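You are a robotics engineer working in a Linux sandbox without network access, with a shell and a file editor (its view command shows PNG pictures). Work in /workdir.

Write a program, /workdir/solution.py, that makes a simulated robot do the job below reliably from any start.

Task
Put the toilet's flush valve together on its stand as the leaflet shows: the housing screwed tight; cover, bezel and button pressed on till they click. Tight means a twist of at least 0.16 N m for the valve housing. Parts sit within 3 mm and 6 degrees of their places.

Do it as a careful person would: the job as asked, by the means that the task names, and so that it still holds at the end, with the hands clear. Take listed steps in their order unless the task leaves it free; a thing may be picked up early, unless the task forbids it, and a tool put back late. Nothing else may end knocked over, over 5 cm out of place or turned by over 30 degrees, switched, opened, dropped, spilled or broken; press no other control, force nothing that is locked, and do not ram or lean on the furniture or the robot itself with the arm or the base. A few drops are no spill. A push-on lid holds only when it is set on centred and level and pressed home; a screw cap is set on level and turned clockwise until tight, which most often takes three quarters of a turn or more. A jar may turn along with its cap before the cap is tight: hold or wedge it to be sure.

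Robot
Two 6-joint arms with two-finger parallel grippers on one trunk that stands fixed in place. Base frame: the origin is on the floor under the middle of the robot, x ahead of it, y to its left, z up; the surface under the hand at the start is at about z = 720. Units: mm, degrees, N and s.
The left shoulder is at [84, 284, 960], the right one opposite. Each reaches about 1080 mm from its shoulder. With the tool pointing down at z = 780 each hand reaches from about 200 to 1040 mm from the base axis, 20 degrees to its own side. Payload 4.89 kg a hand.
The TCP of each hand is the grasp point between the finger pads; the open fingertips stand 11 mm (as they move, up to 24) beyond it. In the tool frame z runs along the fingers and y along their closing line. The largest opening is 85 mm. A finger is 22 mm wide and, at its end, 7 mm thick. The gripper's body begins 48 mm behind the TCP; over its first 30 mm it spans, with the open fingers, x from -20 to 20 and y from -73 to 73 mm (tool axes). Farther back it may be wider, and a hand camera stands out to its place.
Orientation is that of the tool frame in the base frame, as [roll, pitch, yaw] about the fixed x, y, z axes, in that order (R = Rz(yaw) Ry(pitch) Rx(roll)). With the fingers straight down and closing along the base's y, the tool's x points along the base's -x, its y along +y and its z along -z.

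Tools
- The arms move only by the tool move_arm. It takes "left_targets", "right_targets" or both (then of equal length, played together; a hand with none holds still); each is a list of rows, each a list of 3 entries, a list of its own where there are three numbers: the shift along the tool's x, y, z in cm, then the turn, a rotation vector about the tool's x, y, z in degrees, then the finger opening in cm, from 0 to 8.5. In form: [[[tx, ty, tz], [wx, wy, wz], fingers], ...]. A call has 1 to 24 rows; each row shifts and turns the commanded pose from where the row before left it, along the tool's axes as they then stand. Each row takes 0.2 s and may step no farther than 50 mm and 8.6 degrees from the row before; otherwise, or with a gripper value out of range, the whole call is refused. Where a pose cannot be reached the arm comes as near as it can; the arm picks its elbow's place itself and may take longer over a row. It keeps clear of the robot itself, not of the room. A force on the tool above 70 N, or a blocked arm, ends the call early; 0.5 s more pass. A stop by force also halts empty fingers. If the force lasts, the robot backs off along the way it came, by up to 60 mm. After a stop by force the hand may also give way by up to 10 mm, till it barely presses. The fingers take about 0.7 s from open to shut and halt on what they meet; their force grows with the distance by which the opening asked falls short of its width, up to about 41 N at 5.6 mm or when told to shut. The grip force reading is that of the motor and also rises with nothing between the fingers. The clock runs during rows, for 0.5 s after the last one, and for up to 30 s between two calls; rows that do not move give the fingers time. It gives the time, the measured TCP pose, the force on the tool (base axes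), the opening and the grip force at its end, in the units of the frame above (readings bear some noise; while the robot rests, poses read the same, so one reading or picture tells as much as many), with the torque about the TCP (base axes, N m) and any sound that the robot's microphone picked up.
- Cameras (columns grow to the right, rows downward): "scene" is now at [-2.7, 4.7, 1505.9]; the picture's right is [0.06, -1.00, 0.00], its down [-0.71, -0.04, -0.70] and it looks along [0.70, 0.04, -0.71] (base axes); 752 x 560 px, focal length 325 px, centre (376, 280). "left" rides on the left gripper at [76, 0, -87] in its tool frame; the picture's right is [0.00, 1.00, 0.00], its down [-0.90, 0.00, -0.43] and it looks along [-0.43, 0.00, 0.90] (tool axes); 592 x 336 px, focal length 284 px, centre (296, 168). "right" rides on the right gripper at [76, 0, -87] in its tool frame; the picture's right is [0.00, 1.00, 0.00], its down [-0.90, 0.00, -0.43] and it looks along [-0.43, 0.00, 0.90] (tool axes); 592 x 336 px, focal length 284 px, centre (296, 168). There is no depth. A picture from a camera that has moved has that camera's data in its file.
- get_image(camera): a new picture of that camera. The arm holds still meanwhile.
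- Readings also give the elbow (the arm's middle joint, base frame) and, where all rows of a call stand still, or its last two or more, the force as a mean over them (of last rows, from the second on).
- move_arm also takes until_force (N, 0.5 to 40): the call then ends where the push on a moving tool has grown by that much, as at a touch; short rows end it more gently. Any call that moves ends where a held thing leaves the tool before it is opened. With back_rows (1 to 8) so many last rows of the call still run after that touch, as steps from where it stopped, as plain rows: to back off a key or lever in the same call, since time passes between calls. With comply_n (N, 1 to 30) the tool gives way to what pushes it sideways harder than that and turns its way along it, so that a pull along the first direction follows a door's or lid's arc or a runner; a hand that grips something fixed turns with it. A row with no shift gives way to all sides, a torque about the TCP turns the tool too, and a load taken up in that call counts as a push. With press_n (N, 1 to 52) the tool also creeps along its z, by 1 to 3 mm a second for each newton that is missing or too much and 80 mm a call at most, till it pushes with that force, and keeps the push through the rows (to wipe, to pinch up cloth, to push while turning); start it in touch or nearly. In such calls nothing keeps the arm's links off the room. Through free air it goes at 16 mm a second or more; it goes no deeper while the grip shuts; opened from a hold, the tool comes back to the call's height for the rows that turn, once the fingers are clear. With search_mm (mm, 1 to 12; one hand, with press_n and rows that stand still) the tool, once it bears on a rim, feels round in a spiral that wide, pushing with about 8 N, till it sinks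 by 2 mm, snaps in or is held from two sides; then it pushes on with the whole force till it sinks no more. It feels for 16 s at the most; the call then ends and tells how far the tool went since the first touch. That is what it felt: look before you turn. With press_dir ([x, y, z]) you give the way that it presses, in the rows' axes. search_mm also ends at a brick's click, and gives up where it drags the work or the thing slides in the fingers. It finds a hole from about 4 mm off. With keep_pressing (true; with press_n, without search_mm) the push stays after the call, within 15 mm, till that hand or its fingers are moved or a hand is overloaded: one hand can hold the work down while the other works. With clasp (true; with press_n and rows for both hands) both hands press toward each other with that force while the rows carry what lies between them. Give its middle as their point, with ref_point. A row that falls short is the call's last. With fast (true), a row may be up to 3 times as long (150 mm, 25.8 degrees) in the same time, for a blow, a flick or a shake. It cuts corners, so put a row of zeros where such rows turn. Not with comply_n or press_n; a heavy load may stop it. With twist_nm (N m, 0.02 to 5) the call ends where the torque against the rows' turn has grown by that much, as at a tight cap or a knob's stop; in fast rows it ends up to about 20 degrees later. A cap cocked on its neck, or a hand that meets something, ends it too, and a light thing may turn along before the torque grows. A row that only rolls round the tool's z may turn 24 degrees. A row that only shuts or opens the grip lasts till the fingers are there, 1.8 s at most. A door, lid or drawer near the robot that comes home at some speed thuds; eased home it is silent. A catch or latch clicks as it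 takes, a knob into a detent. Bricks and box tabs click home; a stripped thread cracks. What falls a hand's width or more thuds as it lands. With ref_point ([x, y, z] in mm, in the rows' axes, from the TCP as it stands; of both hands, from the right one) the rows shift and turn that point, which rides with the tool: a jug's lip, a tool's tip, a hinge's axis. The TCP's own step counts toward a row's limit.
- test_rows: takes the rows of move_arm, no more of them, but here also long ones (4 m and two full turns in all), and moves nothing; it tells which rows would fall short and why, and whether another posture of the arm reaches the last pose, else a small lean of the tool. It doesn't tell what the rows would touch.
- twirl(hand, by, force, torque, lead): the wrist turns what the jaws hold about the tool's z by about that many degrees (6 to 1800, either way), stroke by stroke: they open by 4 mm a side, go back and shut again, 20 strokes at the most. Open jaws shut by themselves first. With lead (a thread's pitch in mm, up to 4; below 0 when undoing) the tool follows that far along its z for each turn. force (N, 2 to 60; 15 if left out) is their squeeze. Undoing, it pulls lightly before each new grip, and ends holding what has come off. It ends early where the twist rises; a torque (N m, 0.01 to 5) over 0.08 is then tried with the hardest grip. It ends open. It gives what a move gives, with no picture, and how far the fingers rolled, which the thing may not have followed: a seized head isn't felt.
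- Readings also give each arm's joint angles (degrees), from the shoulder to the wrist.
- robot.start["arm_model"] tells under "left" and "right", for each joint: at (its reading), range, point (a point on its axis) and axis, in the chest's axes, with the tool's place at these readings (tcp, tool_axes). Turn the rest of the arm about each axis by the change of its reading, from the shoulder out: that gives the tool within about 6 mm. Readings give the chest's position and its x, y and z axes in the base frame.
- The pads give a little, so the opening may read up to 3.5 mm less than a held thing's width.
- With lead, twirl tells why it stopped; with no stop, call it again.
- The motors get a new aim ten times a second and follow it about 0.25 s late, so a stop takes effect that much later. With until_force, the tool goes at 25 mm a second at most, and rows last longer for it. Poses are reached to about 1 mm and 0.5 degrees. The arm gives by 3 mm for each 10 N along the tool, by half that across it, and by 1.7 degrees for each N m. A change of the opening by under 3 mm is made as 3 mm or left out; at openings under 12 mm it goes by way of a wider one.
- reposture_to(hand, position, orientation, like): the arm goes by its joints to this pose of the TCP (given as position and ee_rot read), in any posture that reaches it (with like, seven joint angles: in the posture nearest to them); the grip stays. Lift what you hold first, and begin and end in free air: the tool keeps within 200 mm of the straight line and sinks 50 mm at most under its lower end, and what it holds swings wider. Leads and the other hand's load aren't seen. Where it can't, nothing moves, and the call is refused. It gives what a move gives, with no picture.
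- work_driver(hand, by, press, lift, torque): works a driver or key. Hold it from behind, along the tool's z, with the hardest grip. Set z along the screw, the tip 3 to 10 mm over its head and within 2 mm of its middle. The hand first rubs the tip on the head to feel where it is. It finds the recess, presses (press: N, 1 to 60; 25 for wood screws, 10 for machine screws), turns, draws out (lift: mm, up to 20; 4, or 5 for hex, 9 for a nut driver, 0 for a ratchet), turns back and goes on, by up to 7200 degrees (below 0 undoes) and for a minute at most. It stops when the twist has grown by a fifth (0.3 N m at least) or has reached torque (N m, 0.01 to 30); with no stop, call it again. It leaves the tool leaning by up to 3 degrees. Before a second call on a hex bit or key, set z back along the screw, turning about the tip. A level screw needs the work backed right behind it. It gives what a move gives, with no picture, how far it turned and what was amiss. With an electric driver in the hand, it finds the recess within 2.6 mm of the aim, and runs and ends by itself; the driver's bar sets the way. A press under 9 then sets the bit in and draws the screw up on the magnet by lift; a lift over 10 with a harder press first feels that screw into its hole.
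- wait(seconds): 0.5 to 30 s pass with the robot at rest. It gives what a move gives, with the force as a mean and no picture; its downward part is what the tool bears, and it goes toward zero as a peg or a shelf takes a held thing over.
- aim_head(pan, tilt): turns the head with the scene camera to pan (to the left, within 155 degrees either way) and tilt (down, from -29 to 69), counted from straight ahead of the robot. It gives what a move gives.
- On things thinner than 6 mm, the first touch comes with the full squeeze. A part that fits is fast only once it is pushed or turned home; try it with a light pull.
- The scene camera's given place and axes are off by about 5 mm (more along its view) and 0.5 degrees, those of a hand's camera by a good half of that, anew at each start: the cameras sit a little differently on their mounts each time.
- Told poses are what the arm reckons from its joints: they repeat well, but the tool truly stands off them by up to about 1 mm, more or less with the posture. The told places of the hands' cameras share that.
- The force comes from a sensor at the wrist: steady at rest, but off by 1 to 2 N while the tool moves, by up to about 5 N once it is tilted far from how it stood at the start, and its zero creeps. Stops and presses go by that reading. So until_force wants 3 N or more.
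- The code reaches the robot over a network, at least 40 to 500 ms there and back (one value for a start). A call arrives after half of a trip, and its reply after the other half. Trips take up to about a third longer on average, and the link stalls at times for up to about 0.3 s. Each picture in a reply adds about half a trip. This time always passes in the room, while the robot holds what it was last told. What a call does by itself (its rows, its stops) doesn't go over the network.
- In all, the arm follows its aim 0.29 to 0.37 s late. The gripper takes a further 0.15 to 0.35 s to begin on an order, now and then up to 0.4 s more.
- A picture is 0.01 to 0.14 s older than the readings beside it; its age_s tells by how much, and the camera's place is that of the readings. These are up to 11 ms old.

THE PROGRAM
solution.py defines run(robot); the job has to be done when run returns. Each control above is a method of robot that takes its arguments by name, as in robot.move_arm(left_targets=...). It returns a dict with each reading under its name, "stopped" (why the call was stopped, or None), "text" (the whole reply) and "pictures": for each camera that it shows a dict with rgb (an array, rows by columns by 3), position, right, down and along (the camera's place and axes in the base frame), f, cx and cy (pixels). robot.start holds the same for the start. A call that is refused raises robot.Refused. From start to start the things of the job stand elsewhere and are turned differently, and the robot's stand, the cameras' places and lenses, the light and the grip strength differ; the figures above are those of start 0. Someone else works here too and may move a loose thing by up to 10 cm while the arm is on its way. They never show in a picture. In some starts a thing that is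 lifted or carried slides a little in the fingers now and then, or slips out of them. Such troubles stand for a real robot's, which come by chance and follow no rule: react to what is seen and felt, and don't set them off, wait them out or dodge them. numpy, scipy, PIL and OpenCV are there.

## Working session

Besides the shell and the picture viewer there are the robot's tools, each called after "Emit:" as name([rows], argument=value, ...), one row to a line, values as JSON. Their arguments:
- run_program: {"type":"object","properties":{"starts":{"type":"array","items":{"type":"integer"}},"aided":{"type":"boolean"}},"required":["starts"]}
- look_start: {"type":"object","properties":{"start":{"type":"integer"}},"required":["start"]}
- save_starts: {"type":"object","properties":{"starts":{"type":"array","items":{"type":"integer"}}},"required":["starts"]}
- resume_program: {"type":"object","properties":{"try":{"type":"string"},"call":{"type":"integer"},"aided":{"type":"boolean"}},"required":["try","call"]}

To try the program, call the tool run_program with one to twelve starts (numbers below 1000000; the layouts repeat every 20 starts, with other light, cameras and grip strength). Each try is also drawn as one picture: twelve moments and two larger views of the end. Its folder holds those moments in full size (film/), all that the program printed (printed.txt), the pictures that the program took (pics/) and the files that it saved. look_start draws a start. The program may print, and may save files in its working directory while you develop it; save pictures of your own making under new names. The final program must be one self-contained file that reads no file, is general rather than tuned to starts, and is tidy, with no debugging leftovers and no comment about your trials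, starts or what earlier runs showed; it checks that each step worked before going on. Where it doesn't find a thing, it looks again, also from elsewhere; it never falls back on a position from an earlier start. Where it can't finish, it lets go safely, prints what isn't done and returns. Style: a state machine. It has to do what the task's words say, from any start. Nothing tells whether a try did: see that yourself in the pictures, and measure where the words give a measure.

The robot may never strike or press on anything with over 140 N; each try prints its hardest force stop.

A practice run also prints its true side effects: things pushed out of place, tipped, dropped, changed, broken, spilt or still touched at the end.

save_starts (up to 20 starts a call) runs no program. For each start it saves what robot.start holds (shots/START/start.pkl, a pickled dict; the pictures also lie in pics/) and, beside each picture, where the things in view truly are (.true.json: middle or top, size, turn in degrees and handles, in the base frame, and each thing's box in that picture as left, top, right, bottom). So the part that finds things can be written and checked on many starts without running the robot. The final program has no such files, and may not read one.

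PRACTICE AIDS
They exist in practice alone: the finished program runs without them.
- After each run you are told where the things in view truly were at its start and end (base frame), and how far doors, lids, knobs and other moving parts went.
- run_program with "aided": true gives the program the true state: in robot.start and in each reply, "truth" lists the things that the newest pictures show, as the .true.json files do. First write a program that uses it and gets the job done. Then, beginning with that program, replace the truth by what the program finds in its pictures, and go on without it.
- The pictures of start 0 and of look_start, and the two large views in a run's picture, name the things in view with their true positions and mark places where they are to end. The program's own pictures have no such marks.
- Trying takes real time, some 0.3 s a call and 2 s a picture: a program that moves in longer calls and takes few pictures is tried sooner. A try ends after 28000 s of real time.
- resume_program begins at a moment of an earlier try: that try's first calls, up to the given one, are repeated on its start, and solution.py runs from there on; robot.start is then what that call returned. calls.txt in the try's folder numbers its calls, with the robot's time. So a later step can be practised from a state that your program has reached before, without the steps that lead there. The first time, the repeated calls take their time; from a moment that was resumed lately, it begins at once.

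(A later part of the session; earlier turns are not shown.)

```bash
cd /workdir && cat src/c_vis.py src/d_hand.py
```

```text
# ------------------------------------------------------------------------------------------ vision

def sample(image, uv):
    """Bilinear samples of an image at pixel places of any shape (..., 2)."""
    flat = uv.reshape(-1, 2).astype(np.float32)
    count = len(flat)
    flat = np.concatenate([flat, np.zeros((512 - count % 512, 2), np.float32)]).reshape(-1, 512, 2)
    out = cv2.remap(image, flat, None, cv2.INTER_LINEAR, borderMode=cv2.BORDER_CONSTANT)
    return out.reshape(-1, *image.shape[2:])[:count].reshape(*uv.shape[:-1], *image.shape[2:])


def tip_reach(opening):
    """How far the fingertips stand beyond the TCP at an opening."""
    return math.sqrt(57.15 ** 2 - (opening / 2 - 5.5) ** 2) - 32.55


def finger_boxes(opening):
    """Opposite corners, in the tool's frame, of boxes round the fingers and their links."""
    half, tip = opening / 2, tip_reach(opening)
    boxes = np.array([[(-12.5, half - 1, tip - 39), (12.5, half + 14, tip + 1.5)],
                      [(-19, half + 1, -75), (19, half + 36, tip - 36)]])
    return np.concatenate([boxes, boxes * [1, -1, 1]])


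class View:
    """A picture of a hand's camera, with its colours and edges and the place of the fingers in it."""

    def __init__(self, picture, tool, opening, mount):
        self.told = Pose(picture["position"], np.c_[picture["right"], picture["down"], picture["along"]])
        self.f = picture["f"]
        self.middle = np.array([picture["cx"], picture["cy"]]) - 0.5
        self.tool, self.opening = tool, opening
        self.remount(mount)
        rgb = picture["rgb"].astype(np.float32)
        self.size = np.array(rgb.shape[1::-1])

        colour = cv2.GaussianBlur(rgb, (0, 0), 1.0) + 4.0
        greenish = colour[(colour[..., 1] > colour[..., 0]) & (colour[..., 1] > 1.05 * colour[..., 2])]
        level = np.log(colour / np.median(greenish if len(greenish) else colour.reshape(-1, 3), 0))
        shade = np.dstack([level[..., 0] - level[..., 1], level[..., 2] - level[..., 1], level.mean(2)])
        self.tints = {name: ((shade > low) & (shade < high)).all(2).astype(np.float32)
                      for name, (low, high) in TINTS.items()}

        tone = cv2.GaussianBlur(np.sqrt(rgb * (100.0 / max(np.median(rgb), 20.0)) + 12.0), (0, 0), 0.8)
        self.du = cv2.Sobel(tone, cv2.CV_32F, 1, 0, scale=1 / 8)
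        self.dv = cv2.Sobel(tone, cv2.CV_32F, 0, 1, scale=1 / 8)
        uu, vv, uv = (self.du ** 2).sum(2), (self.dv ** 2).sum(2), (self.du * self.dv).sum(2)
        self.grain = max(float(np.sqrt(np.quantile(uu + vv, 0.3))), 0.02)
        lines = np.dstack([uu - vv, 2 * uv]) / (uu + vv + (4.0 * self.grain) ** 2)[..., None]
        self.lines = cv2.GaussianBlur(lines, (0, 0), 1.0)

    def remount(self, mount):
        """Corrects the told camera by a shift and a turn in its own axes."""
        self.camera = self.told @ Pose(mount[:3], turn(mount[3:]))
        self.eye = self.camera.place

    def project(self, points):
        q = self.camera.inner(points)
        return self.middle + self.f * q[..., :2] / np.maximum(q[..., 2:], 1.0)

    def normals(self, points, tangents):
        d = self.project(points + 0.3 * tangents) - self.project(points)
        d /= np.linalg.norm(d, axis=-1, keepdims=True) + 1e-9
        return np.stack([-d[..., 1], d[..., 0]], -1)

    def shows(self, points, screens=()):
        """Which points lie within the picture, behind neither the fingers nor the screens (shape, pose)."""
        uv = self.project(points)
        free = ((uv > 3) & (uv < self.size - 4)).all(-1)
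        eye = self.tool.inner(self.eye)
        ray = self.tool.inner(points) - eye
        for box in finger_boxes(self.opening):
            enter, leave = slab(eye, ray, *box)
            free &= enter.max(-1) >= np.minimum(leave.min(-1), 1.0)
        for shape, pose in screens:
            free &= ~shape.hides(pose.inner(points), pose.inner(self.eye))
        return free

    def outline(self, shape, pose, screens=()):
        """The edges of a shape that the picture shows, in the shape's frame, and their share of all."""
        points, tangents = shape.edges(pose.inner(self.eye))
        free = self.shows(pose.outer(points), screens)
        return points[free], tangents[free], free.mean()

    def nearest_edges(self, uv, normals, reach):
        """For each place, the way along its normal to an edge of like direction, and that edge's weight."""
        steps = np.arange(-reach - 0.5, reach + 0.51, 0.5)
        at = uv[:, None] + steps[None, :, None] * normals[:, None]
        du, dv = sample(self.du, at), sample(self.dv, at)
        nu, nv = normals[:, 0, None, None], normals[:, 1, None, None]
        across = np.linalg.norm(du * nu + dv * nv, axis=-1)
        along = np.linalg.norm(du * nv - dv * nu, axis=-1)
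        mid, before, after = across[:, 1:-1], across[:, :-2], across[:, 2:]
        peak = (mid >= before) & (mid > after) & (mid > 2.0 * along[:, 1:-1]) & (mid > 2.2 * self.grain)
        strength = peak * mid / (mid + 6.0 * self.grain)
        best = (strength * np.exp(-(steps[1:-1] / reach) ** 2)).argmax(1)
        i = np.arange(len(uv))
        a, b, c = before[i, best], mid[i, best], after[i, best]
        shift = 0.25 * (a - c) / np.minimum(a - 2 * b + c, -1e-6)
        return steps[1:-1][best] + np.clip(shift, -0.25, 0.25), strength[i, best]

    def merit(self, shape, pose, screens=()):
        """How well edges and colour bear out that the shape stands at a pose, from 0 to 1."""
        points, tangents, share = self.outline(shape, pose, screens)
        skin = pose.outer(shape.skin[~shape.hides(shape.skin, pose.inner(self.eye))])
        skin = skin[self.shows(skin, screens)]
        if len(points) < 30:
            return 0.0
        points = pose.outer(points)
        way, weight = self.nearest_edges(self.project(points), self.normals(points, tangents @ pose.R.T), 1.5)
        colour = sample(self.tints[shape.tint], self.project(skin)).mean() if len(skin) else 1.0
        return np.mean((weight > 0) & (np.abs(way) < 1.1)) * min(1.0, colour / 0.5) * min(1.0, share / 0.35)

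    def on_paper(self, shape, middle):
        """Whether paper lies all round a thing, as it does round the leaflet's drawings."""
        ring = circle(shape.radius + 12, 0, 24)[0] + middle
        return sample(self.tints["white"], self.project(ring)).mean() > 0.55

    def patches(self, shape, things):
        """Places on the bench with the most edges in a shape's colour, apart from things (shape, pose)."""
        busy = np.linalg.norm(self.lines, axis=2) * cv2.dilate(self.tints[shape.tint], np.ones((3, 3)))
        for other, pose in things:
            outline = cv2.convexHull(self.project(pose.outer(other.hull)).astype(np.int32))
            cv2.fillConvexPoly(busy, outline, 0)
            cv2.polylines(busy, [outline], True, 0, 5)
        level = BOARD + min(shape.radius, shape.height / 2)
        size = self.f * max(shape.radius, shape.height / 3) / (self.eye[2] - level)
        busy = cv2.GaussianBlur(busy, (0, 0), 0.8 * size)
        rows, columns = np.nonzero((busy == cv2.dilate(busy, np.ones((int(size),) * 2))) & (busy > 0.03))
        rays = np.c_[(np.c_[columns, rows] - self.middle) / self.f, np.ones(len(rows))] @ self.camera.R.T
        places = (self.eye + rays * (level - self.eye[2]) / rays[:, 2:])[np.argsort(-busy[rows, columns])]
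        return [place for place in places if gap(place, self.eye) < 330 and self.shows(place)]

    def scores(self, shape, R, places):
        """A quick, tolerant merit for many neighbouring places of a shape, all with one orientation."""
        centre = Pose(places.mean(0), R)
        eye = centre.inner(self.eye)
        skin = shape.skin[~shape.hides(shape.skin, eye)] @ R.T
        colour = np.ones(len(places))
        if len(skin):
            colour = sample(self.tints[shape.tint], self.project(places[:, None] + skin)).mean(1)
        scores = np.zeros(len(places))
        likely = colour > 0.3
        if likely.any():
            points, tangents = (part[::3] @ R.T for part in shape.edges(eye))
            nu, nv = self.normals(centre.place + points, tangents).T
            lines = sample(self.lines, self.project(places[likely, None] + points))
            agreement = (lines[..., 0] * (nu ** 2 - nv ** 2) + lines[..., 1] * 2 * nu * nv).mean(1)
            scores[likely] = agreement * np.minimum(1.0, colour[likely] / 0.5)
        return scores


def settle(outlines, spread, first_reach):
    """Fits small unknowns, of about the given spread, so that outlines fall on the pictures' edges.

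    outlines(x) gives a list of (view, points, tangents) in the base frame. Edges are sought within a
    reach in pixels that narrows from round to round."""
    spread = np.array(spread, float)
    x = np.zeros(len(spread))
    for reach in [*range(first_reach, 4, -2), 4, 3, 2, 1.5, 1.5]:
        targets = []
        for view, points, tangents in outlines(x):
            uv, normals = view.project(points), view.normals(points, tangents)
            way, weight = view.nearest_edges(uv, normals, reach)
            targets.append((uv + way[:, None] * normals, normals, weight))
        weight = np.concatenate([target[2] for target in targets])

        def misses(y):
            return np.concatenate([((view.project(points) - goal) * normals).sum(1)
                                   for (view, points, _), (goal, normals, _) in zip(outlines(y), targets)])

        miss = misses(x)
        slope = np.stack([(misses(x + 0.01 * e) - miss) / 0.01 for e in np.eye(len(x))], 1)
        step = np.zeros(len(x))
        for _ in range(4):
            w = weight / (1 + ((miss + slope @ step) / (0.3 * reach)) ** 2)
            step = -np.linalg.solve(slope.T @ (slope * w[:, None]) + np.diag(spread ** -2.0),
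                                    slope.T @ (w * miss) + x / spread ** 2)
        x = x + step
    return x


# Spreads for fit: shifts along three axes, then turns about them. IN_THE_JAWS is in the tool's axes.
ON_A_LEVEL = (4, 4, 0.01, 0.01, 0.01, 4)
UPRIGHT = (4, 4, 2, 0.01, 0.01, 4)
NEARLY_UPRIGHT = (4, 4, 2, 2, 2, 4)
ANYHOW = (6, 6, 6, 8, 8, 8)
IN_THE_JAWS = (3, 1, 2, 0.5, 3, 2)


def fit(views, shape, pose, spread, screens=(), reach=4):
    """Refines a pose of a shape in one or more pictures. Gives the pose and its merit."""
    edges = [view.outline(shape, pose, screens)[:2] for view in views]
    pivot, axes = pose.outer(shape.middle), views[0].tool.R if spread is IN_THE_JAWS else np.eye(3)

    def moved(x):
        return pose.turned(axes @ x[3:], pivot).shifted(axes @ x[:3])

    def outlines(x):
        trial = moved(x)
        return [(view, trial.outer(points), tangents @ trial.R.T) for view, (points, tangents) in zip(views, edges)]

    found = moved(settle(outlines, spread, reach))
    return found, np.mean([view.merit(shape, found, screens) for view in views])


def peaks(view, shape, guesses, reach):
    """Slides each guessed pose over its level, up to reach either way. Gives likely poses, the best first."""
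    found = []
    for guess in guesses:
        step = 1.7 * (view.eye[2] - guess.outer(shape.middle)[2]) / view.f
        line = np.arange(-math.ceil(reach / step), math.ceil(reach / step) + 1) * step
        places = guess.place + np.stack(np.meshgrid(line, line, [0.0]), -1).reshape(-1, 3)
        places = places[view.shows(places + guess.R @ shape.middle)]
        tiles = np.round((places - guess.place) / 50) @ [1, 1000, 0]
        for tile in np.unique(tiles):
            near = places[tiles == tile]
            scores = view.scores(shape, guess.R, near)
            if scores.max() > 0.1:
                found.append((scores.max(), Pose(near[scores.argmax()], guess.R)))
    return [pose for _, pose in sorted(found, key=lambda peak: -peak[0])]


def scan(view, shape, guesses, reach, spread, screens=(), count=3):
    """Finds a shape near guessed poses. Gives (pose, merit) pairs, the best first."""
    finds = [fit([view], shape, pose, spread, screens) for pose in peaks(view, shape, guesses, reach)[:count]]
    return sorted(finds, key=lambda find: -find[1])


def yawed(shape, place, R=np.eye(3)):
    """Poses of a shape at a place, turned about its axis in all the ways that look different."""
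    return [Pose(place, R @ turn(yaw * UP)) for yaw in (range(-30, 30, 10) if shape.nuts else [0])]


def flipped(shape, pose):
    """The pose of a shape that is turned end for end."""
    return pose.turned(180 * pose.R[:, 0], pose.outer(shape.middle))


def tumbled(shape, middle):
    """Poses of a shape about its middle, with its axis pointing every way."""
    pitch = min(15.0, 900 / shape.height)
    poses = []
    for tilt in np.linspace(0, 180, round(180 / pitch) + 1):
        count = max(1, round(360 / pitch * math.sin(math.radians(tilt))))
        for k in range(count):
            R = turn(360 * k / count * UP) @ turn([tilt, 0, 0])
            poses.append(Pose(middle - R @ shape.middle, R))
    return poses


def scan_tumbled(views, shape, middles, screens, count=8):
    """Finds a shape in any orientation near one of some places. Gives (pose, merit) pairs.

    Those come first that account for the most edges."""
    def evidence(find):
        return (find[1] - 0.35) * sum(len(view.outline(shape, find[0], screens)[0]) for view in views)

    guesses = [pose for middle in middles for pose in tumbled(shape, middle)]
    finds = []
    for view in views:
        for pose in peaks(view, shape, guesses, 20)[:count]:
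            pose = fit([view], shape, pose, ANYHOW, screens, 6)[0]
            pose = max(yawed(shape, pose.place, pose.R), key=lambda turned: view.merit(shape, turned, screens))
            finds.append(fit(views, shape, fit(views, shape, pose, ANYHOW, screens, 8)[0], ANYHOW, screens))
    finds += [fit(views, shape, flipped(shape, pose), ANYHOW, screens) for pose, _ in sorted(finds, key=evidence)[-2:]]
    return sorted(finds, key=evidence, reverse=True)


# ------------------------------------------------------------------------------------------- hands

WIDE = 85.0
TRAVEL = TABLE + 215.0      # height of the TCP of an empty hand on its way
STILL = (np.zeros(3), np.zeros(3))
GRIPPER_BODY = np.array([[(-20, -73, -78), (20, 73, -48)], [(-45, -45, -250), (45, 45, -78)],
                         [(0, -26, -130), (104, 26, -66)]], float)


class Mishap(Exception):
    """A move did not end as planned."""


def clear_of(width):
    """The opening at which the fingers pass by a thing."""
    return width + min(20.0, 0.6 * width)


def room(tool, opening, points):
    """The least distance between points and the gripper on its way along its fingers to a pose."""
    boxes = np.concatenate([finger_boxes(opening), GRIPPER_BODY])
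    low, high = boxes.min(1), boxes.max(1)
    low[:, 2] = -300
    local = tool.inner(points)[:, None]
    outside = np.maximum(low - local, local - high)
    return (np.linalg.norm(np.maximum(outside, 0), axis=2) + np.minimum(outside.max(2), 0)).min()


def roomiest(tools, opening, things, margin=6.0):
    """The first of the tool's poses that keeps a margin from the things (shape, pose), else the best."""
    if not things:
        return tools[0]
    points = np.vstack([pose.outer(shape.hull) for shape, pose in things])
    return max(tools, key=lambda tool: min(room(tool, opening, points), margin))


class Hand:
    """One arm with its gripper and its camera."""

    def __init__(self, robot, side):
        self.robot, self.side = robot, side
        self.outward = 1 if side == "left" else -1
        self.shoulder = np.array([84.0, 284.0 * self.outward])
        self.reply = robot.start
        self.opening = WIDE
        self.mount = np.zeros(6)
        self.clicked = False

    def reading(self, name):
        return np.array(self.reply[f"{self.side}_{name}"], float)

    @property
    def pose(self):
        return Pose(self.reading("position"),
                    Rotation.from_euler("xyz", self.reading("ee_rot"), degrees=True).as_matrix())

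    @property
    def yaw(self):
        return yaw_and_lean(self.pose.R)[0]

    @property
    def holding(self):
        return self.reading("width") > self.opening + 2.5

    def view(self, reply):
        return View(reply["pictures"][self.side], self.pose, float(self.reading("width")), self.mount)

    def look(self):
        return self.view(self.robot.get_image(camera=self.side))

    def play(self, steps, **options):
        """Plays steps, each a shift and a turn in the tool's axes. Tells whether they were stopped."""
        rows = [[(shift / 10).tolist(), twist.tolist(), self.opening / 10] for shift, twist in steps]
        for first in range(0, len(rows), 24):
            self.reply = self.robot.move_arm(**{f"{self.side}_targets": rows[first:first + 24]}, **options)
            self.clicked |= any(sound in str(self.reply.get("heard")) for sound in ("snap", "click"))
            if self.reply["stopped"]:
                return True
        return False

    def steps_through(self, goals, stride=45.0):
        """Steps on straight lines from the present pose through the goals."""
        steps, here = [], self.pose
        for goal in goals:
            (yaw, lean), (last_yaw, last_lean) = yaw_and_lean(here.R), yaw_and_lean(goal.R)
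            way, R = goal.place - here.place, here.R
            count = math.ceil(max(np.linalg.norm(way) / stride, 1e-6,
                                  math.hypot(last_yaw - yaw, np.linalg.norm(last_lean - lean)) / 7.0))
            for share in np.arange(1, count + 1) / count:
                after = attitude(yaw + share * (last_yaw - yaw), lean + share * (last_lean - lean))
                steps.append((way @ R / count, turn_of(R.T @ after)))
                R = after
            here = goal
        return steps

    def move(self, *goals, stride=45.0, within=3.0):
        """Moves through free air and comes to rest at the last goal."""
        if self.play(self.steps_through(goals, stride) + [STILL]):
            raise Mishap(self.reply["stopped"])
        for _ in range(2):
            miss = np.linalg.norm(self.pose.place - goals[-1].place)
            if within < miss < 30:
                self.play(self.steps_through(goals[-1:], stride) + [STILL])
        if np.linalg.norm(self.pose.place - goals[-1].place) > max(within, 4.0):
            raise Mishap(f"the {self.side} hand cannot reach {goals[-1].place.round()}")

    def travel(self, goal, height=TRAVEL, within=3.0):
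        """Goes up to a height, across, and from there to the goal."""
        here = self.pose
        way = [Pose(at_height(here.place, height), here.R)] if here.place[2] < height - 3 else []
        if goal.place[2] < height - 3:
            way.append(Pose(at_height(goal.place, height), goal.R))
        self.move(*way, goal, within=within)

    def feel(self, shift, force=6.0):
        """Goes slowly by a shift, or until it touches something. Tells whether it did."""
        return self.play(self.steps_through([self.pose.shifted(shift)], 3.0), until_force=force)

    def set_opening(self, opening):
        if opening != self.opening:
            self.opening = opening
            self.play([STILL] * 2)

    def roll(self, angle, stride, rise=0.0, **options):
        """Draws back by rise and turns about the fingers' axis, clockwise. Tells whether it was stopped."""
        count = max(math.ceil(abs(angle) / stride), 1)
        back = [(-UP * rise, np.zeros(3))] if rise else []
        return self.play(back + [(np.zeros(3), UP * angle / count)] * count + [STILL], **options)

    def ease_off(self):
        """Takes back the push that a pressing call has left behind."""
        for _ in range(3):
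            push = self.reading("ft_force")[2]
            if push > 4:
                self.play([(-UP * (0.55 * push + 1.0), np.zeros(3)), STILL])

    def rise(self):
        """Goes straight up to the height for travelling, and there points the fingers down."""
        self.travel(Pose(at_height(self.pose.place, max(TRAVEL, self.pose.place[2])), attitude(self.yaw)), within=10)

    def park(self):
        goal = Pose([540, 400 * self.outward, TRAVEL + 25], FINGERS_DOWN)
        if gap(self.pose.place, goal.place) > 10:
            self.travel(goal, within=10)
```

```bash
cd /workdir && sed -n 1,330p src/e_job.py
```

```text
# ----------------------------------------------------------------------------------------- the job

class State(Enum):
    SURVEY = auto()         # find the stand
    CALIBRATE = auto()      # measure on the stand how the hands' cameras sit
    SEEK = auto()           # look over the bench for the next part
    SIGHT = auto()          # measure from close by a part that stands as it was laid out
    EXAMINE = auto()        # measure from three sides a part that may lie anyhow
    GRIP = auto()
    SET_DOWN = auto()       # put a badly held part on the bench, for a better grip
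    CARRY = auto()          # bring it over the stand and line it up
    INSERT = auto()
    SCREW = auto()
    RELEASE = auto()
    CHECK = auto()          # see that it sits in its place
    PRESS = auto()
    ADVANCE = auto()        # go on to the leaflet's next step
    RECOVER = auto()        # after a move that was stopped or fell short
    GIVE_UP = auto()
    CLEAR = auto()          # take the hands away
    END = auto()


MOST_VISITS = 20            # to one state for one part
SURE = 0.55                 # merits
LIKELY = 0.42
TIGHT = 0.25                # twist at the wrist, with a margin for friction over the 0.16 that is asked
ASKEW = 30.0                # up to this tilt a part is taken from its top
NUDGES = ((0, 0), (0, 0), (1.3, 0), (-1.3, 0), (0, 1.3), (0, -1.3))


class Job:
    def __init__(self, robot):
        self.robot = robot
        self.hands = [Hand(robot, "right"), Hand(robot, "left")]
        self.hand = None            # the hand at work
        self.calibrated = []
        self.stand = None
        self.bench = None           # where the stand was first seen, between the boards and before the leaflet
        self.fitted = 0             # how many of the leaflet's parts are home
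        self.loose = {}             # where the others were last seen
        self.begin_part()

    def begin_part(self):
        self.counts = Counter()
        self.strayed = False        # it may no longer stand upright where it was laid out
        self.outlooks = []          # places from which the bench is still to be searched
        self.leads = []             # each a list of places where its middle may be
        self.refuted = []           # places where it only seemed to be
        self.tried = []             # the tool's poses in grips that failed
        self.width = None           # of the present grip
        self.hold = None            # its pose in the tool's frame
        self.screwed = False

    def run(self):
        state = State.SURVEY
        while state is not State.END:
            self.counts[state] += 1
            if self.counts[state] > MOST_VISITS:
                state = {State.GIVE_UP: State.CLEAR, State.CLEAR: State.END}.get(state, State.GIVE_UP)
                continue
            try:
                state = getattr(self, state.name.lower())()
            except (Mishap, self.robot.Refused) as trouble:
                print(f"{state.name.lower()}: {trouble}")
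                state = state if state in (State.GIVE_UP, State.CLEAR) else State.RECOVER
        missing = [part.name for part in LEAFLET[self.fitted:]]
        print("Not done: " + ", ".join(missing) if missing else "The flush valve is put together.")

    # What is known of the bench

    @property
    def part(self):
        return LEAFLET[self.fitted]

    def in_place(self, foot, stand=None):
        """The pose of a part on the stand's axis with its foot at a height."""
        stand = stand or self.stand
        return Pose(at_height(stand.place, foot), stand.R)

    def assembly(self, stand=None):
        return [(part.shape, self.in_place(part.home, stand)) for part in LEAFLET[:self.fitted]]

    def held(self):
        return [(self.part.shape, self.hand.pose @ self.hold)] if self.hold else []

    def others(self):
        return [(part.shape, pose) for part, pose in self.loose.items() if part is not self.part]

    def obstacles(self):
        return [(STAND, self.stand), *self.assembly(), *self.others()]

    def skyline(self, start, end, margin):
        """The height of the highest thing within a margin of a way."""
        line = np.linspace(start, end, 25)
        return max([BOARD + 20] + [shape.span(pose)[1] for shape, pose in self.obstacles()
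                                   if min(gap(place, pose.place) for place in line) < margin + shape.radius])

    def entry(self):
        """The height at which the foot of a part is still clear of the valve."""
        return max(shape.span(pose)[1] for shape, pose in [(STAND, self.stand), *self.assembly()]) + 8

    def sits(self, pose):
        """Whether the present part is in its place at a pose, or lacks only the screwing or the pressing."""
        highest = self.part.home if self.screwed else self.part.touch
        return (gap(pose.place, self.stand.place) < 2.8 and pose.tilt < 5
                and self.part.home - 3 < pose.place[2] < highest + 3.5)

    def plausible(self, view, part, middle):
        """Whether a find is neither one of the leaflet's drawings nor known to be false."""
        beyond = middle[0] - self.bench[0]
        return not (beyond > 200 or (beyond > 130 and view.on_paper(part.shape, middle))
                    or (part is self.part and any(gap(middle, place) < 15 for place in self.refuted)))

    def on_the_stand(self):
        """The lead for a part that may have landed on the valve."""
        lowest, half = self.part.touch, self.part.shape.height / 2
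        return [at_height(self.stand.place, foot + half) for foot in np.arange(lowest, max(self.entry(), lowest + 1), 18)]

    # Looking

    def use(self, hand):
        for other in self.hands:
            if other is not hand:
                other.park()
        self.hand = hand

    def use_hand_for(self, place):
        """Takes the hand that best reaches both a place and the stand."""
        self.use(min(self.hands, key=lambda hand: max(gap(hand.shoulder, place), gap(hand.shoulder, self.stand.place))
                     - 40 * (hand is self.hand)))

    def look_from(self, place, height=TRAVEL, yaw=0.0):
        """A picture from above a place, or from as near it as the arm gets."""
        hand = self.hand
        place = hand.shoulder + (place[:2] - hand.shoulder) * min(1.0, 830 / gap(hand.shoulder, place))
        far = gap(hand.pose.place, place) > 60
        hand.travel(Pose(at_height(place, height), attitude(yaw)), max(height, TRAVEL * far), within=10)
        return hand.look()

    def spot_stand(self, view, reach=130, screens=(), socket=False):
        """Looks for the stand round its last place, and for its socket if asked. Tells whether it was found."""
        shape = STAND if socket else STAND_RIM
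        spread = ON_A_LEVEL if self.hand in self.calibrated else UPRIGHT
        finds = scan(view, shape, yawed(shape, self.stand.place), reach, spread, self.held())
        for guess in [pose for pose, _ in finds[:1] if socket] + [self.stand] + [pose for pose, _ in finds]:
            hiding = [*self.assembly(guess), *self.held(), *screens]
            pose, merit = fit([view], shape, fit([view], shape, guess, spread, hiding)[0], spread, hiding)
            if merit > SURE:
                self.stand = Pose(at_height(pose.place, TABLE), pose.R if socket else self.stand.R)
                return True
        return False

    def find_stand(self):
        """Looks for the stand from high up and from several places. Gives the picture that shows it."""
        for shift in ((20, 0), (-80, 0), (70, 0), (-40, 120), (-40, -120)):
            view = self.look_from(self.stand.place[:2] + shift, TRAVEL + 40)
            if self.spot_stand(view, 200, socket=not self.fitted):
                return view
        raise Mishap("the stand is not to be seen")

    def take_stock(self, view):
        """Notes the loose parts that a picture shows upright. Gives their poses."""
        self.spot_stand(view, socket=not self.fitted)
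        things = self.assembly()
        finds = [(merit, part, pose) for part in LEAFLET[self.fitted:] for pose, merit in
                 scan(view, part.shape, yawed(part.shape, at_height(view.eye, part.stored)), 380, UPRIGHT, count=4)]
        seen = {}
        for merit, part, pose in sorted(finds, key=lambda find: -find[0]):
            needed = SURE if part in self.loose else LIKELY
            taken = any(gap(pose.place, other.place) < 0.8 * (part.shape.radius + shape.radius) for shape, other in things)
            if merit < needed or part in seen or taken or not self.plausible(view, part, pose.outer(part.shape.middle)):
                continue
            if view.merit(part.shape, pose, [(STAND, self.stand), *things]) > LIKELY:
                seen[part] = pose
                things.append((part.shape, pose))
        self.loose.update(seen)
        return seen

    def strays_in(self, view):
        """Leads for the present part that a picture gives, whichever way it may lie."""
        shape, finds = self.part.shape, []
        patches = view.patches(shape, self.assembly() + self.others())
        for place in [place for place in patches if self.plausible(view, self.part, place)][:3]:
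            finds += [(merit, pose.outer(shape.middle)) for pose, merit in
                      scan_tumbled([view], shape, [place], self.obstacles())[:1] if merit > SURE]
        return [[at_height(middle, z) for z in sorted({max(middle[2], TABLE), patches[0][2]})]
                for _, middle in sorted(finds, key=lambda find: -find[0]) if self.plausible(view, self.part, middle)]

    def regard_hold(self, view):
        """Measures how the held part sits in the fingers. Tells whether the picture shows it there."""
        shape, expected = self.part.shape, view.tool @ self.hold
        pads = view.tool.outer(UP * (tip_reach(view.opening) - 8))
        guesses = [expected.turned(view.tool.R[:, 1] * tilt, pads).shifted(view.tool.R @ (across, 0, along))
                   for tilt in (0, -9, 9, -18, 18) for across in (0, -3, 3) for along in (0, 4)]
        pose, merit = fit([view], shape, expected, IN_THE_JAWS)
        if merit < 0.85:
            rough = sorted(guesses[1:], key=lambda guess: -view.scores(shape, guess.R, guess.place[None])[0])
            for guess in rough[:4]:
                other, other_merit = fit([view], shape, guess, IN_THE_JAWS)
                if other_merit > merit + 0.05:
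                    pose, merit = other, other_merit
        if merit > LIKELY:
            self.hold = view.tool.inverse() @ pose
        return merit > LIKELY

    # Planning

    def grips_from_the_top(self, pose):
        """The tool's poses that take the present part along its axis, those with the fingers highest first."""
        part, tools = self.part, []
        for yaw in (0, 20, -20, 40, -40, 60, -60, 85, -85):
            R = attitude(yaw, arc(UP, pose.axis))
            for side in (1, -1):
                tools.append(Pose(pose.outer(UP * (part.tip + tip_reach(part.width))) + side * part.off_centre * R[:, 1], R))
        return sorted(tools, key=lambda tool: -round((tool.place[2] - abs(tool.R[2, 1]) * part.width) / 4))

    def grips_crosswise(self, pose, width):
        """The tool's poses that take a fallen part by its waist, those first that right it the most."""
        part, tools = self.part, []
        for yaw in sorted(range(-125, 126, 5), key=abs):
            closing = attitude(yaw)[:, 1]
            if abs(closing @ pose.axis) < 0.06:
                for lean in (35, 0, -30):
                    R = attitude(yaw, -lean * closing)
                    tips = pose.outer(UP * part.waist) + 8 * R[:, 2]
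                    tips[2] = max(tips[2], part.shape.span(pose)[0] + 2.5 + 11 * abs(R[2, 0]))
                    tools.append(Pose(tips - tip_reach(width) * R[:, 2], R))
        return sorted(tools, key=lambda tool: round(3 * tool.R @ (-0.25, 0, 1) @ pose.axis, 1))

    def choose_grip(self, pose):
        """Sets the grip's width. Gives the tool's pose for it and the one from which the fingers set out."""
        part = self.part
        self.width = 2 * part.shape.radius if part.off_centre and pose.tilt > ASKEW else part.width
        tools = self.grips_crosswise(pose, self.width) if pose.tilt > ASKEW else self.grips_from_the_top(pose)
        untried = [tool for tool in tools if not any(
            gap(tool.place, other.place) < 20 and np.linalg.norm(turn_of(tool.R.T @ other.R)) < 28 for other in self.tried)]
        opening = clear_of(self.width)
        tool = roomiest(untried or tools, opening, self.obstacles())
        top = max(self.skyline(pose.place, pose.place, 62), part.shape.span(pose)[1]) + 12 + 50 * abs(tool.R[2, 1])
        return tool, tool.shifted(tool.axis * ((top - tool.place[2]) / tool.axis[2] - tip_reach(opening)))

    def tool_for(self, foot, yaw=0.0):
        """The tool's pose that puts the held part upright on the stand's axis, its foot at a height."""
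        R = attitude(yaw, arc(attitude(yaw) @ self.hold.axis, UP))
        if self.part.shape.nuts:
            R = turn(((self.stand.yaw - Pose(UP, R @ self.hold.R).yaw + 30) % 60 - 30) * UP) @ R
        return Pose(at_height(self.stand.place, foot) - R @ self.hold.place, R)

    def tool_for_the_bench(self):
        """The tool's pose that rests the held part before the boards, as nearly upright as the hand allows."""
        shape, yaw = self.part.shape, math.copysign(90, self.hand.yaw)
        flat = attitude(yaw)
        attitudes = [attitude(yaw, arc(flat @ self.hold.axis, axis)) for axis in (UP, flat[:, 0], -flat[:, 0], -UP)]
        R = next((R for R in attitudes if R[2, 2] < -0.4 and R[2, 0] > -0.6), flat)
        resting = Pose(np.zeros(3), R) @ self.hold
        foot = np.r_[resting.outer(shape.middle)[:2], shape.span(resting)[0]]
        tools = [Pose(self.bench + (-175, y * self.hand.outward, 0) - foot, R) for y in (120, 40, 200, -40)]
        return roomiest(tools, WIDE, self.obstacles(), 35.0)

    # The states

    def survey(self):
        def views():
            if self.counts[State.SURVEY] == 1:
                yield from (hand.view(self.robot.start) for hand in self.hands)
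            for x, y in ((600, -80), (600, 120), (450, -200), (450, 200), (740, -200), (740, 200)):
                self.use(self.hands[y > 0])
                yield self.look_from(np.array([x, y]), TRAVEL + 80)

        for view in views():
            for pose, merit in scan(view, STAND, yawed(STAND, at_height(view.eye, TABLE)), 420, UPRIGHT)[:1]:
                if merit > SURE:
                    self.stand = Pose(at_height(pose.place, TABLE), pose.R)
                    self.bench = self.stand.place
                    return State.CALIBRATE
        return State.GIVE_UP

    def calibrate(self):
        hand = self.hands[len(self.calibrated)]
        self.use(hand)
        views = [self.find_stand()]
        rough = self.stand
        views += [self.look_from(rough.place, TABLE + 75, yaw) for yaw in (60, 0, -60)]
        edges = [view.outline(STAND, rough)[:2] for view in views]

        def placed(x):
            return rough.turned(x[2] * UP, rough.place).shifted([x[0], x[1], 0])

        def outlines(x):
            pose = placed(x)
            for view in views:
                view.remount(x[3:])
            return [(view, pose.outer(points), tangents @ pose.R.T) for view, (points, tangents) in zip(views, edges)]

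        x = settle(outlines, (5, 5, 5, 3, 3, 6, 0.5, 0.5, 0.5), 12)
        outlines(x)
        if min(view.merit(STAND, placed(x)) for view in views) < SURE:
            return State.CALIBRATE
        self.stand, hand.mount = placed(x), x[3:]
        self.calibrated.append(hand)
        self.take_stock(views[0])
        return State.SEEK if len(self.calibrated) == len(self.hands) else State.CALIBRATE

    def seek(self):
        last = self.loose.pop(self.part, None)
        if last or not self.outlooks:
            centre = last.place[:2] - (15, 0) if last else self.bench[:2]
            grid = [self.bench[:2] + (x, y) for x in (-260, -140, -20, 100) for y in (0, 200, -200, 400, -400)]
            self.outlooks = [centre] + sorted(grid, key=lambda place: gap(place, centre))
        while self.outlooks:
            place = self.outlooks.pop(0)
            self.use_hand_for(place)
            view = self.look_from(place)
            pose = self.take_stock(view).get(self.part)
            if pose and not self.strayed:
                return State.SIGHT if last and gap(pose.place, last.place) < 12 else State.SEEK
            if self.strayed:
                self.loose.pop(self.part, None)
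                self.leads = self.strays_in(view) or ([[pose.outer(self.part.shape.middle)]] if pose else [])
                if self.leads:
                    return State.EXAMINE
        self.counts["rounds"] += 1
        self.strayed, self.refuted, self.leads = True, [], [self.on_the_stand()]
        return State.EXAMINE if self.counts["rounds"] < 3 else State.GIVE_UP

    def sight(self):
        part, hand, pose = self.part, self.hand, self.loose[self.part]
        hand.set_opening(WIDE)
        hand.travel(self.choose_grip(pose)[1], hand.pose.place[2])
```

```bash
cd /workdir && sed -n 331,800p src/e_job.py; cat build.sh; cat dev/dbg.py; cat dev/x_spoil.py; cat dev/off.py
```

```text
        view = hand.look()
        guesses = [Pose(at_height(pose.place, level), pose.R) for level in sorted({TABLE, BOARD, part.stored})]
        finds = scan(view, part.shape, guesses, 14, UPRIGHT, self.obstacles())
        if not finds or finds[0][1] < LIKELY:
            self.counts["doubts"] += 1
            self.strayed = self.counts["doubts"] > 1
            return State.SEEK
        pose = finds[0][0]
        level = min(guesses, key=lambda guess: abs(guess.place[2] - pose.place[2])).place[2]
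        if abs(level - pose.place[2]) < 3:
            ray = pose.outer(part.shape.middle) - view.eye
            pose, _ = fit([view], part.shape, pose.shifted(ray * (level - pose.place[2]) / ray[2]), ON_A_LEVEL,
                          self.obstacles())
        self.loose[part] = pose
        return State.GRIP

    def examine(self):
        part, shape, middles = self.part, self.part.shape, self.leads.pop(0)
        place = middles[-1]
        self.use_hand_for(place)
        self.hand.opening = WIDE
        height = max(self.skyline(place, place, 80), place[2] + max(shape.radius, shape.height / 2)) + 45
        views = [self.look_from(place, height, yaw) for yaw in (0, 65, -65)]
        for pose, merit in scan_tumbled(views, shape, middles, self.obstacles())[:1]:
            if merit > SURE:
                if part.reversible and pose.tilt > 90:
                    pose = flipped(shape, pose)
                self.loose[part], self.leads = pose, []
                return self.next_step() if self.sits(pose) else State.GRIP
        self.refuted.append(place)
        return State.EXAMINE if self.leads else State.SEEK

    def grip(self):
        part, hand, pose = self.part, self.hand, self.loose[self.part]
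        tool, hover = self.choose_grip(pose)
        self.tried.append(tool)
        hand.opening = clear_of(self.width)
        hand.travel(hover, max(hand.pose.place[2], hover.place[2]), within=0.9)
        if hand.feel(tool.place - hand.pose.place) and (tool.place - hand.pose.place) @ tool.axis > 2:
            hand.move(hover, stride=20)
            return State.SEEK
        hand.set_opening(self.width - 7)
        self.hold = hand.pose.inverse() @ pose
        if hand.holding and hand.reading("width") < self.width + 8 and self.regard_hold(hand.look()):
            self.tried, self.screwed = [], False
            for either in self.hands:
                either.clicked = False
            return State.CARRY if self.hold.tilt > 168 else State.SET_DOWN
        self.let_go(hover)
        return State.SEEK

    def let_go(self, retreat):
        """Opens the fingers and draws them back to a pose."""
        self.hand.set_opening(clear_of(self.width))
        self.hold = None
        self.hand.ease_off()
        self.hand.move(retreat, stride=20)

    def set_down(self):
        hand, shape = self.hand, self.part.shape
        tool = self.tool_for_the_bench()
        hanging = np.linalg.norm(self.hold.outer(shape.hull), axis=1).max()
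        height = self.skyline(hand.pose.place, tool.place, 110) + 10 + hanging
        hand.travel(tool.shifted(20 * UP), max(height, tool.place[2] + 40))
        if not hand.holding:
            return State.RECOVER
        hand.feel(-26 * UP, 4.0)
        middle = (hand.pose @ self.hold).outer(shape.middle)
        self.let_go(hand.pose.shifted(-70 * hand.pose.axis))
        hand.rise()
        self.strayed, self.leads = True, [[middle]]
        self.loose[self.part] = Pose(middle)
        return State.EXAMINE

    def carry(self):
        hand, entry = self.hand, self.entry()
        yaws = (0, 60, -60) if self.part.shape.nuts else (0, 30, -30, 60, -60)
        seated = roomiest([self.tool_for(self.part.touch, yaw) for yaw in yaws], clear_of(self.width), self.others())
        yaw = yaw_and_lean(seated.R)[0]
        goal = self.tool_for(entry + 4, yaw)
        goal.place[2] = max(goal.place[2], TABLE + 125)
        height = max(self.skyline(hand.pose.place, goal.place, 70) + 15 + self.tool_for(0).place[2], goal.place[2])
        if gap(hand.pose.place, goal.place) < 10:
            height = goal.place[2]
        hand.travel(goal, height)
        view = hand.look()
        if not (hand.holding and self.regard_hold(view)):
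            return State.RECOVER
        if self.hold.tilt < 168:
            return State.SET_DOWN
        before = self.stand
        if not self.spot_stand(view) or (not self.fitted and gap(before.place, self.stand.place) > 5):
            self.find_stand()
            return State.CARRY
        if gap(before.place, self.stand.place) > 5 or gap(self.tool_for(entry, yaw).place, goal.place) > 5:
            return State.CARRY
        nudge = NUDGES[self.counts[State.INSERT] % len(NUDGES)]
        hand.move(self.tool_for(entry - 3, yaw).shifted([*nudge, 0]), within=0.9)
        return State.INSERT

    def insert(self):
        hand, part, start = self.hand, self.part, self.hand.pose

        def excess():
            return (hand.pose @ self.hold).place[2] - part.touch

        touched = hand.feel(-UP * (excess() + 6))
        if touched and part.shape.nuts and 2.5 < excess() < 9 and hand.holding:
            hand.play([STILL] * 8, press_n=14, comply_n=1)
        if not hand.holding:
            return State.RECOVER
        if touched and -5 < excess() < 2.5:
            return State.SCREW if part.finish == "screw" else State.RELEASE
        hand.move(start, stride=10)
        return State.CARRY if self.counts[State.INSERT] % 5 else State.SET_DOWN

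    def screw(self):
        hand = self.hand
        grip = Pose(at_height(self.stand.place, TABLE + 112.5), attitude(110))
        self.width, self.hold = self.part.width, None
        turned = twist = 0.0
        for _ in range(5):
            hand.set_opening(clear_of(self.width))
            hand.roll(hand.yaw - 110, 22, rise=8.0)
            hand.move(grip, stride=20, within=0.9)
            hand.set_opening(0.0)
            if not self.width - 9 < hand.reading("width") < self.width + 3:
                return State.RELEASE
            idle = hand.reading("ft_torque")[2]
            while hand.yaw > -107:
                start = hand.yaw
                if turned < 380:
                    stopped = hand.roll(min(start + 110, 400 - turned), 15, press_n=8, twist_nm=0.2)
                else:
                    stopped = hand.roll(min(start + 110, np.clip((TIGHT + 0.06 - twist) / 0.012, 3, 20)), 7, press_n=8)
                turned = max(turned + start - hand.yaw, 380 * stopped)
                twist = hand.reading("ft_torque")[2] - idle
                if twist >= TIGHT:
                    self.screwed = True
                    print(f"{self.part.name}: tight at {twist:.2f} N m")
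                    return State.RELEASE
        return State.RELEASE

    def release(self):
        hand = self.hand
        top = max(self.entry(), self.part.touch + self.part.shape.height + 8)
        self.let_go(Pose(at_height(hand.pose.place, top + 8 + tip_reach(clear_of(self.width))), hand.pose.R))
        return State.CHECK

    def check(self):
        part = self.part
        self.hand.opening = WIDE
        view = self.look_from(self.stand.place + (20, 0, 0), max(self.entry(), part.touch + part.shape.height + 8) + 35)
        if not self.spot_stand(view, screens=[(part.shape, self.in_place(part.home))]):
            view = self.find_stand()
        pose, merit = fit([view], part.shape, self.in_place(part.home), NEARLY_UPRIGHT,
                          [(STAND, self.stand), *self.assembly()])
        if merit > SURE and self.sits(pose):
            return self.next_step()
        self.strayed, self.leads = True, [self.on_the_stand()]
        self.loose[part] = self.in_place(part.home)
        return State.EXAMINE

    def next_step(self):
        """What is left to do for a part that sits on the valve."""
        if self.part.finish == "screw" and not self.screwed:
            return State.SCREW
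        return State.PRESS if self.part.finish == "click" and not self.hand.clicked else State.ADVANCE

    def press(self):
        part, hand = self.part, self.hand
        opening, bearing = part.press
        reach = tip_reach(opening)
        hand.opening = float(opening)
        hand.move(Pose(at_height(self.stand.place, max(self.entry(), part.touch + part.shape.height + 8) + reach),
                       FINGERS_DOWN), stride=15, within=0.9)
        start = hand.pose
        touched = hand.feel(UP * (part.home + bearing + reach - 4 - start.place[2]), 4.0)
        if touched and abs(hand.pose.place[2] - reach - bearing - part.touch) < 3:
            for force in (22, 36, 52, 52):
                if not hand.clicked:
                    hand.play([STILL] * 5, press_n=force)
            hand.ease_off()
        hand.move(start)
        if not hand.clicked:
            return State.CHECK
        print(f"{part.name}: clicked")
        return State.ADVANCE

    def advance(self):
        print(f"{self.part.name}: fitted")
        self.loose.pop(self.part, None)
        self.fitted += 1
        self.begin_part()
        return State.SEEK if self.fitted < len(LEAFLET) else State.CLEAR

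    def recover(self):
        hand = self.hand
        if len(self.calibrated) < len(self.hands):
            return State.SURVEY
        hand.play([STILL] * 2)
        if self.hold and hand.holding:
            return State.SET_DOWN if self.counts[State.RECOVER] % 2 == 0 or self.hold.tilt < 168 else State.CARRY
        if self.hold:
            print(f"{self.part.name}: slipped out of the fingers")
            self.strayed, self.loose[self.part] = True, Pose(at_height(hand.pose.place, TABLE))
        if self.width:
            self.let_go(hand.pose)
        hand.rise()
        return State.CHECK if self.counts[State.CARRY] and gap(hand.pose.place, self.stand.place) < 70 else State.SEEK

    def give_up(self):
        if self.hold and self.hand.holding:
            self.set_down()
        return State.CLEAR

    def clear(self):
        for hand in self.hands:
            hand.ease_off()
            hand.park()
        return State.END


def run(robot):
    Job(robot).run()
#!/bin/bash
# usage: build.sh [dev] [extra file]
cd /workdir
cat src/a_geo.py src/b_parts.py src/c_vis.py src/d_hand.py src/e_job.py > solution.py
if [ "$1" = dev ]; then cat dev/dbg.py $2 >> solution.py; fi
python3 -c "exec(open('solution.py').read())" && wc -l solution.py


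# ======================================================================= DEV ONLY
import pickle as _pk
np.set_printoptions(precision=2, suppress=True, linewidth=220)
_D = dict(n=0, job=None, state='', truth={})
def _log(*a):
    with open('log.txt', 'a') as f: print(*a, file=f)
def _truth(r):
    T = r.get('truth')
    if not T: return {}
    T = T['things'] if isinstance(T, dict) else T
    T = {t['name']: t for t in T}; _D['truth'].update(T); return T
def _tr(T, name):
    t = T.get(name)
    return '' if not t else 'TRUE %s yaw %s tilt %s z %s' % (t['centre'], t.get('yaw'), t.get('tilt'), t.get('foot_top_z'))
_play = Hand.play
def _play2(self, steps, **o):
    r = _play(self, steps, **o); R = self.reply; J = _D['job']
    yaw, lean = yaw_and_lean(self.pose.R)
    _log('   %6.1f %s n%d w%.0f %s -> %s yaw %.1f lean %s F %s Tz %.2f w %.1f' % (R['time_s'], self.side[0], len(steps), self.opening, o or '', self.pose.place, yaw, lean[:2].round(1), self.reading('ft_force'), self.reading('ft_torque')[2], self.reading('width')),
         (R['stopped'] or '').split(';')[0][-45:], R.get('heard') or '', _tr(_truth(R), J.part.name) if J.fitted < 9 else '')
    return r
Hand.play = _play2
_view = Hand.view
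def _view2(self, reply):
    v = _view(self, reply); J = _D['job']; T = _truth(reply)
    name = 'v%03d_%s_%s' % (_D['n'], _D['state'], J.part.name.split()[1] if J.fitted < 9 else 'end'); _D['n'] += 1
    P = dict(reply['pictures'][self.side]); P.update(tcp=self.pose.place, R=self.pose.R, width=float(self.reading('width')), mount=self.mount, side=self.side, truth=T, fitted=J.fitted,
        stand=J.stand and (J.stand.place, J.stand.R), hold=J.hold and (J.hold.place, J.hold.R), loose={p.name: (q.place, q.R) for p, q in J.loose.items()})
    _pk.dump(P, open(name + '.pkl', 'wb'))
    _log('   PIC', name, _tr(T, J.part.name) if J.fitted < 9 else '', '| stand', _tr(T, 'valve stand')[:40]); return v
Hand.view = _view2
def _ps(p): return '%s tilt %.1f yaw %.1f' % (p.place, p.tilt, p.yaw)
_names = {id(p.shape): p.name for p in LEAFLET}; 
_fit = fit
def fit(view, shape, *a):
    r = _fit(view, shape, *a); _D.setdefault('fits', []).append((shape, r)); return r
def _wrap(name, state):
    f = getattr(Job, name)
    def g(self, *a, **k):
        _D['job'] = self; n0 = len(_D.setdefault('fits', []))
        if state:
            _D['fits'] = []; n0 = 0
            _D['state'] = name; _log(name.upper(), self.part.name if self.fitted < 9 else '')
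        r = f(self, *a, **k)
        best = lambda sh: max([x for s, x in _D['fits'][n0:] if s is sh] or [(Pose([0, 0, 0]), 0)], key=lambda x: x[1])
        if name == 'spot_stand': _log('      stand', r, _ps(self.stand), '%.2f' % _D['fits'][-1][1][1])
        if name == 'regard_hold': _log('      hold', r, self.hold.place, 'axis', self.hold.axis, '%.2f' % best(self.part.shape)[1], 'world', _ps(self.hand.pose @ self.hold))
        if name == 'take_stock': _log('      stock', '; '.join('%s %s %.2f' % (p.name.split()[1], q.place.round(0), a[0].merit(p.shape, q)) for p, q in r.items()))
        if name == 'check': b = best(self.part.shape); _log('      check', _ps(b[0]), '%.2f' % b[1])
        if name == 'sight' and self.part in self.loose: _log('      sighted at', _ps(self.loose[self.part]))
        if name == 'strays_in': _log('      strays', [l[-1].round() for l in r])
        if name == 'calibrate': _log('      mount', self.hand.mount.round(3).tolist(), _ps(self.stand))
        return r
    setattr(Job, name, g)
for _s in State:
    if _s is not State.END: _wrap(_s.name.lower(), True)
for _n in ('spot_stand', 'regard_hold', 'take_stock', 'strays_in'): _wrap(_n, False)
_st = scan_tumbled
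def scan_tumbled(views, shape, middles, screens):
    r = _st(views, shape, middles, screens); out = []
    for p, m in r:
        if len(out) < 3 and not any(abs(p.tilt - q.tilt) < 8 and np.linalg.norm(p.place - q.place) < 6 for q, _ in out): out.append((p, m))
    _log('      tumbled', len(views), middles[-1].round(), ' | '.join('%s t%.0f %.2f' % (p.outer(shape.middle).round(1), p.tilt, m) for p, m in out)); return r

_grip0 = Job.grip; _regard0 = Job.regard_hold
def _grip_spoil(self):
    if 'spoil' not in _D:
        k = int(self.bench[1] > 0)
        _D['spoil'] = dict(zip(LEAFLET, ([2,0,1,1,1,2,0,2,2],[1,0,1,2,0,1,1,1,1])[k]))
    part = self.part
    if _D['spoil'][part] > 0:
        _log('SPOIL')
        true = self.loose[part]
        self.loose[part] = true.turned(180 * true.R[:, 0], true.outer(UP * part.waist))
        Job.regard_hold = lambda s, v: True
        sp = Shape.span; fake = self.loose[part]; Shape.span = lambda sh, p: sp(sh, true if p is fake else p)
        try: r = _grip0(self)
        finally: Job.regard_hold = _regard0; Shape.span = sp
        if self.hold: _D['spoil'][part] -= 1
        return r
    return _grip0(self)
Job.grip = _grip_spoil
"""offline helpers: load the sources and saved views"""
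import sys,pickle,glob,json,time
for f in 'a_geo b_parts c_vis d_hand e_job'.split(): exec(open(f'/workdir/src/{f}.py').read())
np.set_printoptions(precision=2,suppress=True,linewidth=220)
PARTS={p.name.split()[1]:p for p in LEAFLET}
def load(f,mount=None):
    P=pickle.load(open(f,'rb'))
    v=View(P,Pose(P['tcp'],P['R']),P['width'],P['mount'] if mount is None else np.array(mount)); v.P=P
    return v
def draw(v,things,scale=2,screens=()):
    im=cv2.resize(np.ascontiguousarray(v.P['rgb'][:,:,::-1]),None,fx=scale,fy=scale,interpolation=cv2.INTER_CUBIC)
    for sh,pose in things:
        p,t,_=v.outline(sh,pose,screens)
        if not len(p): continue
        q=pose.outer(p); uv=v.project(q); way,w=v.nearest_edges(uv,v.normals(q,t@pose.R.T),1.5)
        for a,ok in zip(uv,(w>0)&(abs(way)<1.1)): cv2.circle(im,tuple(np.round((a+.5)*scale-.5).astype(int).tolist()),1,(0,255,0) if ok else (0,0,255),-1)
    return im
def ps(p): return '%s tilt %.1f yaw %.1f' % (p.place, p.tilt, p.yaw)
```

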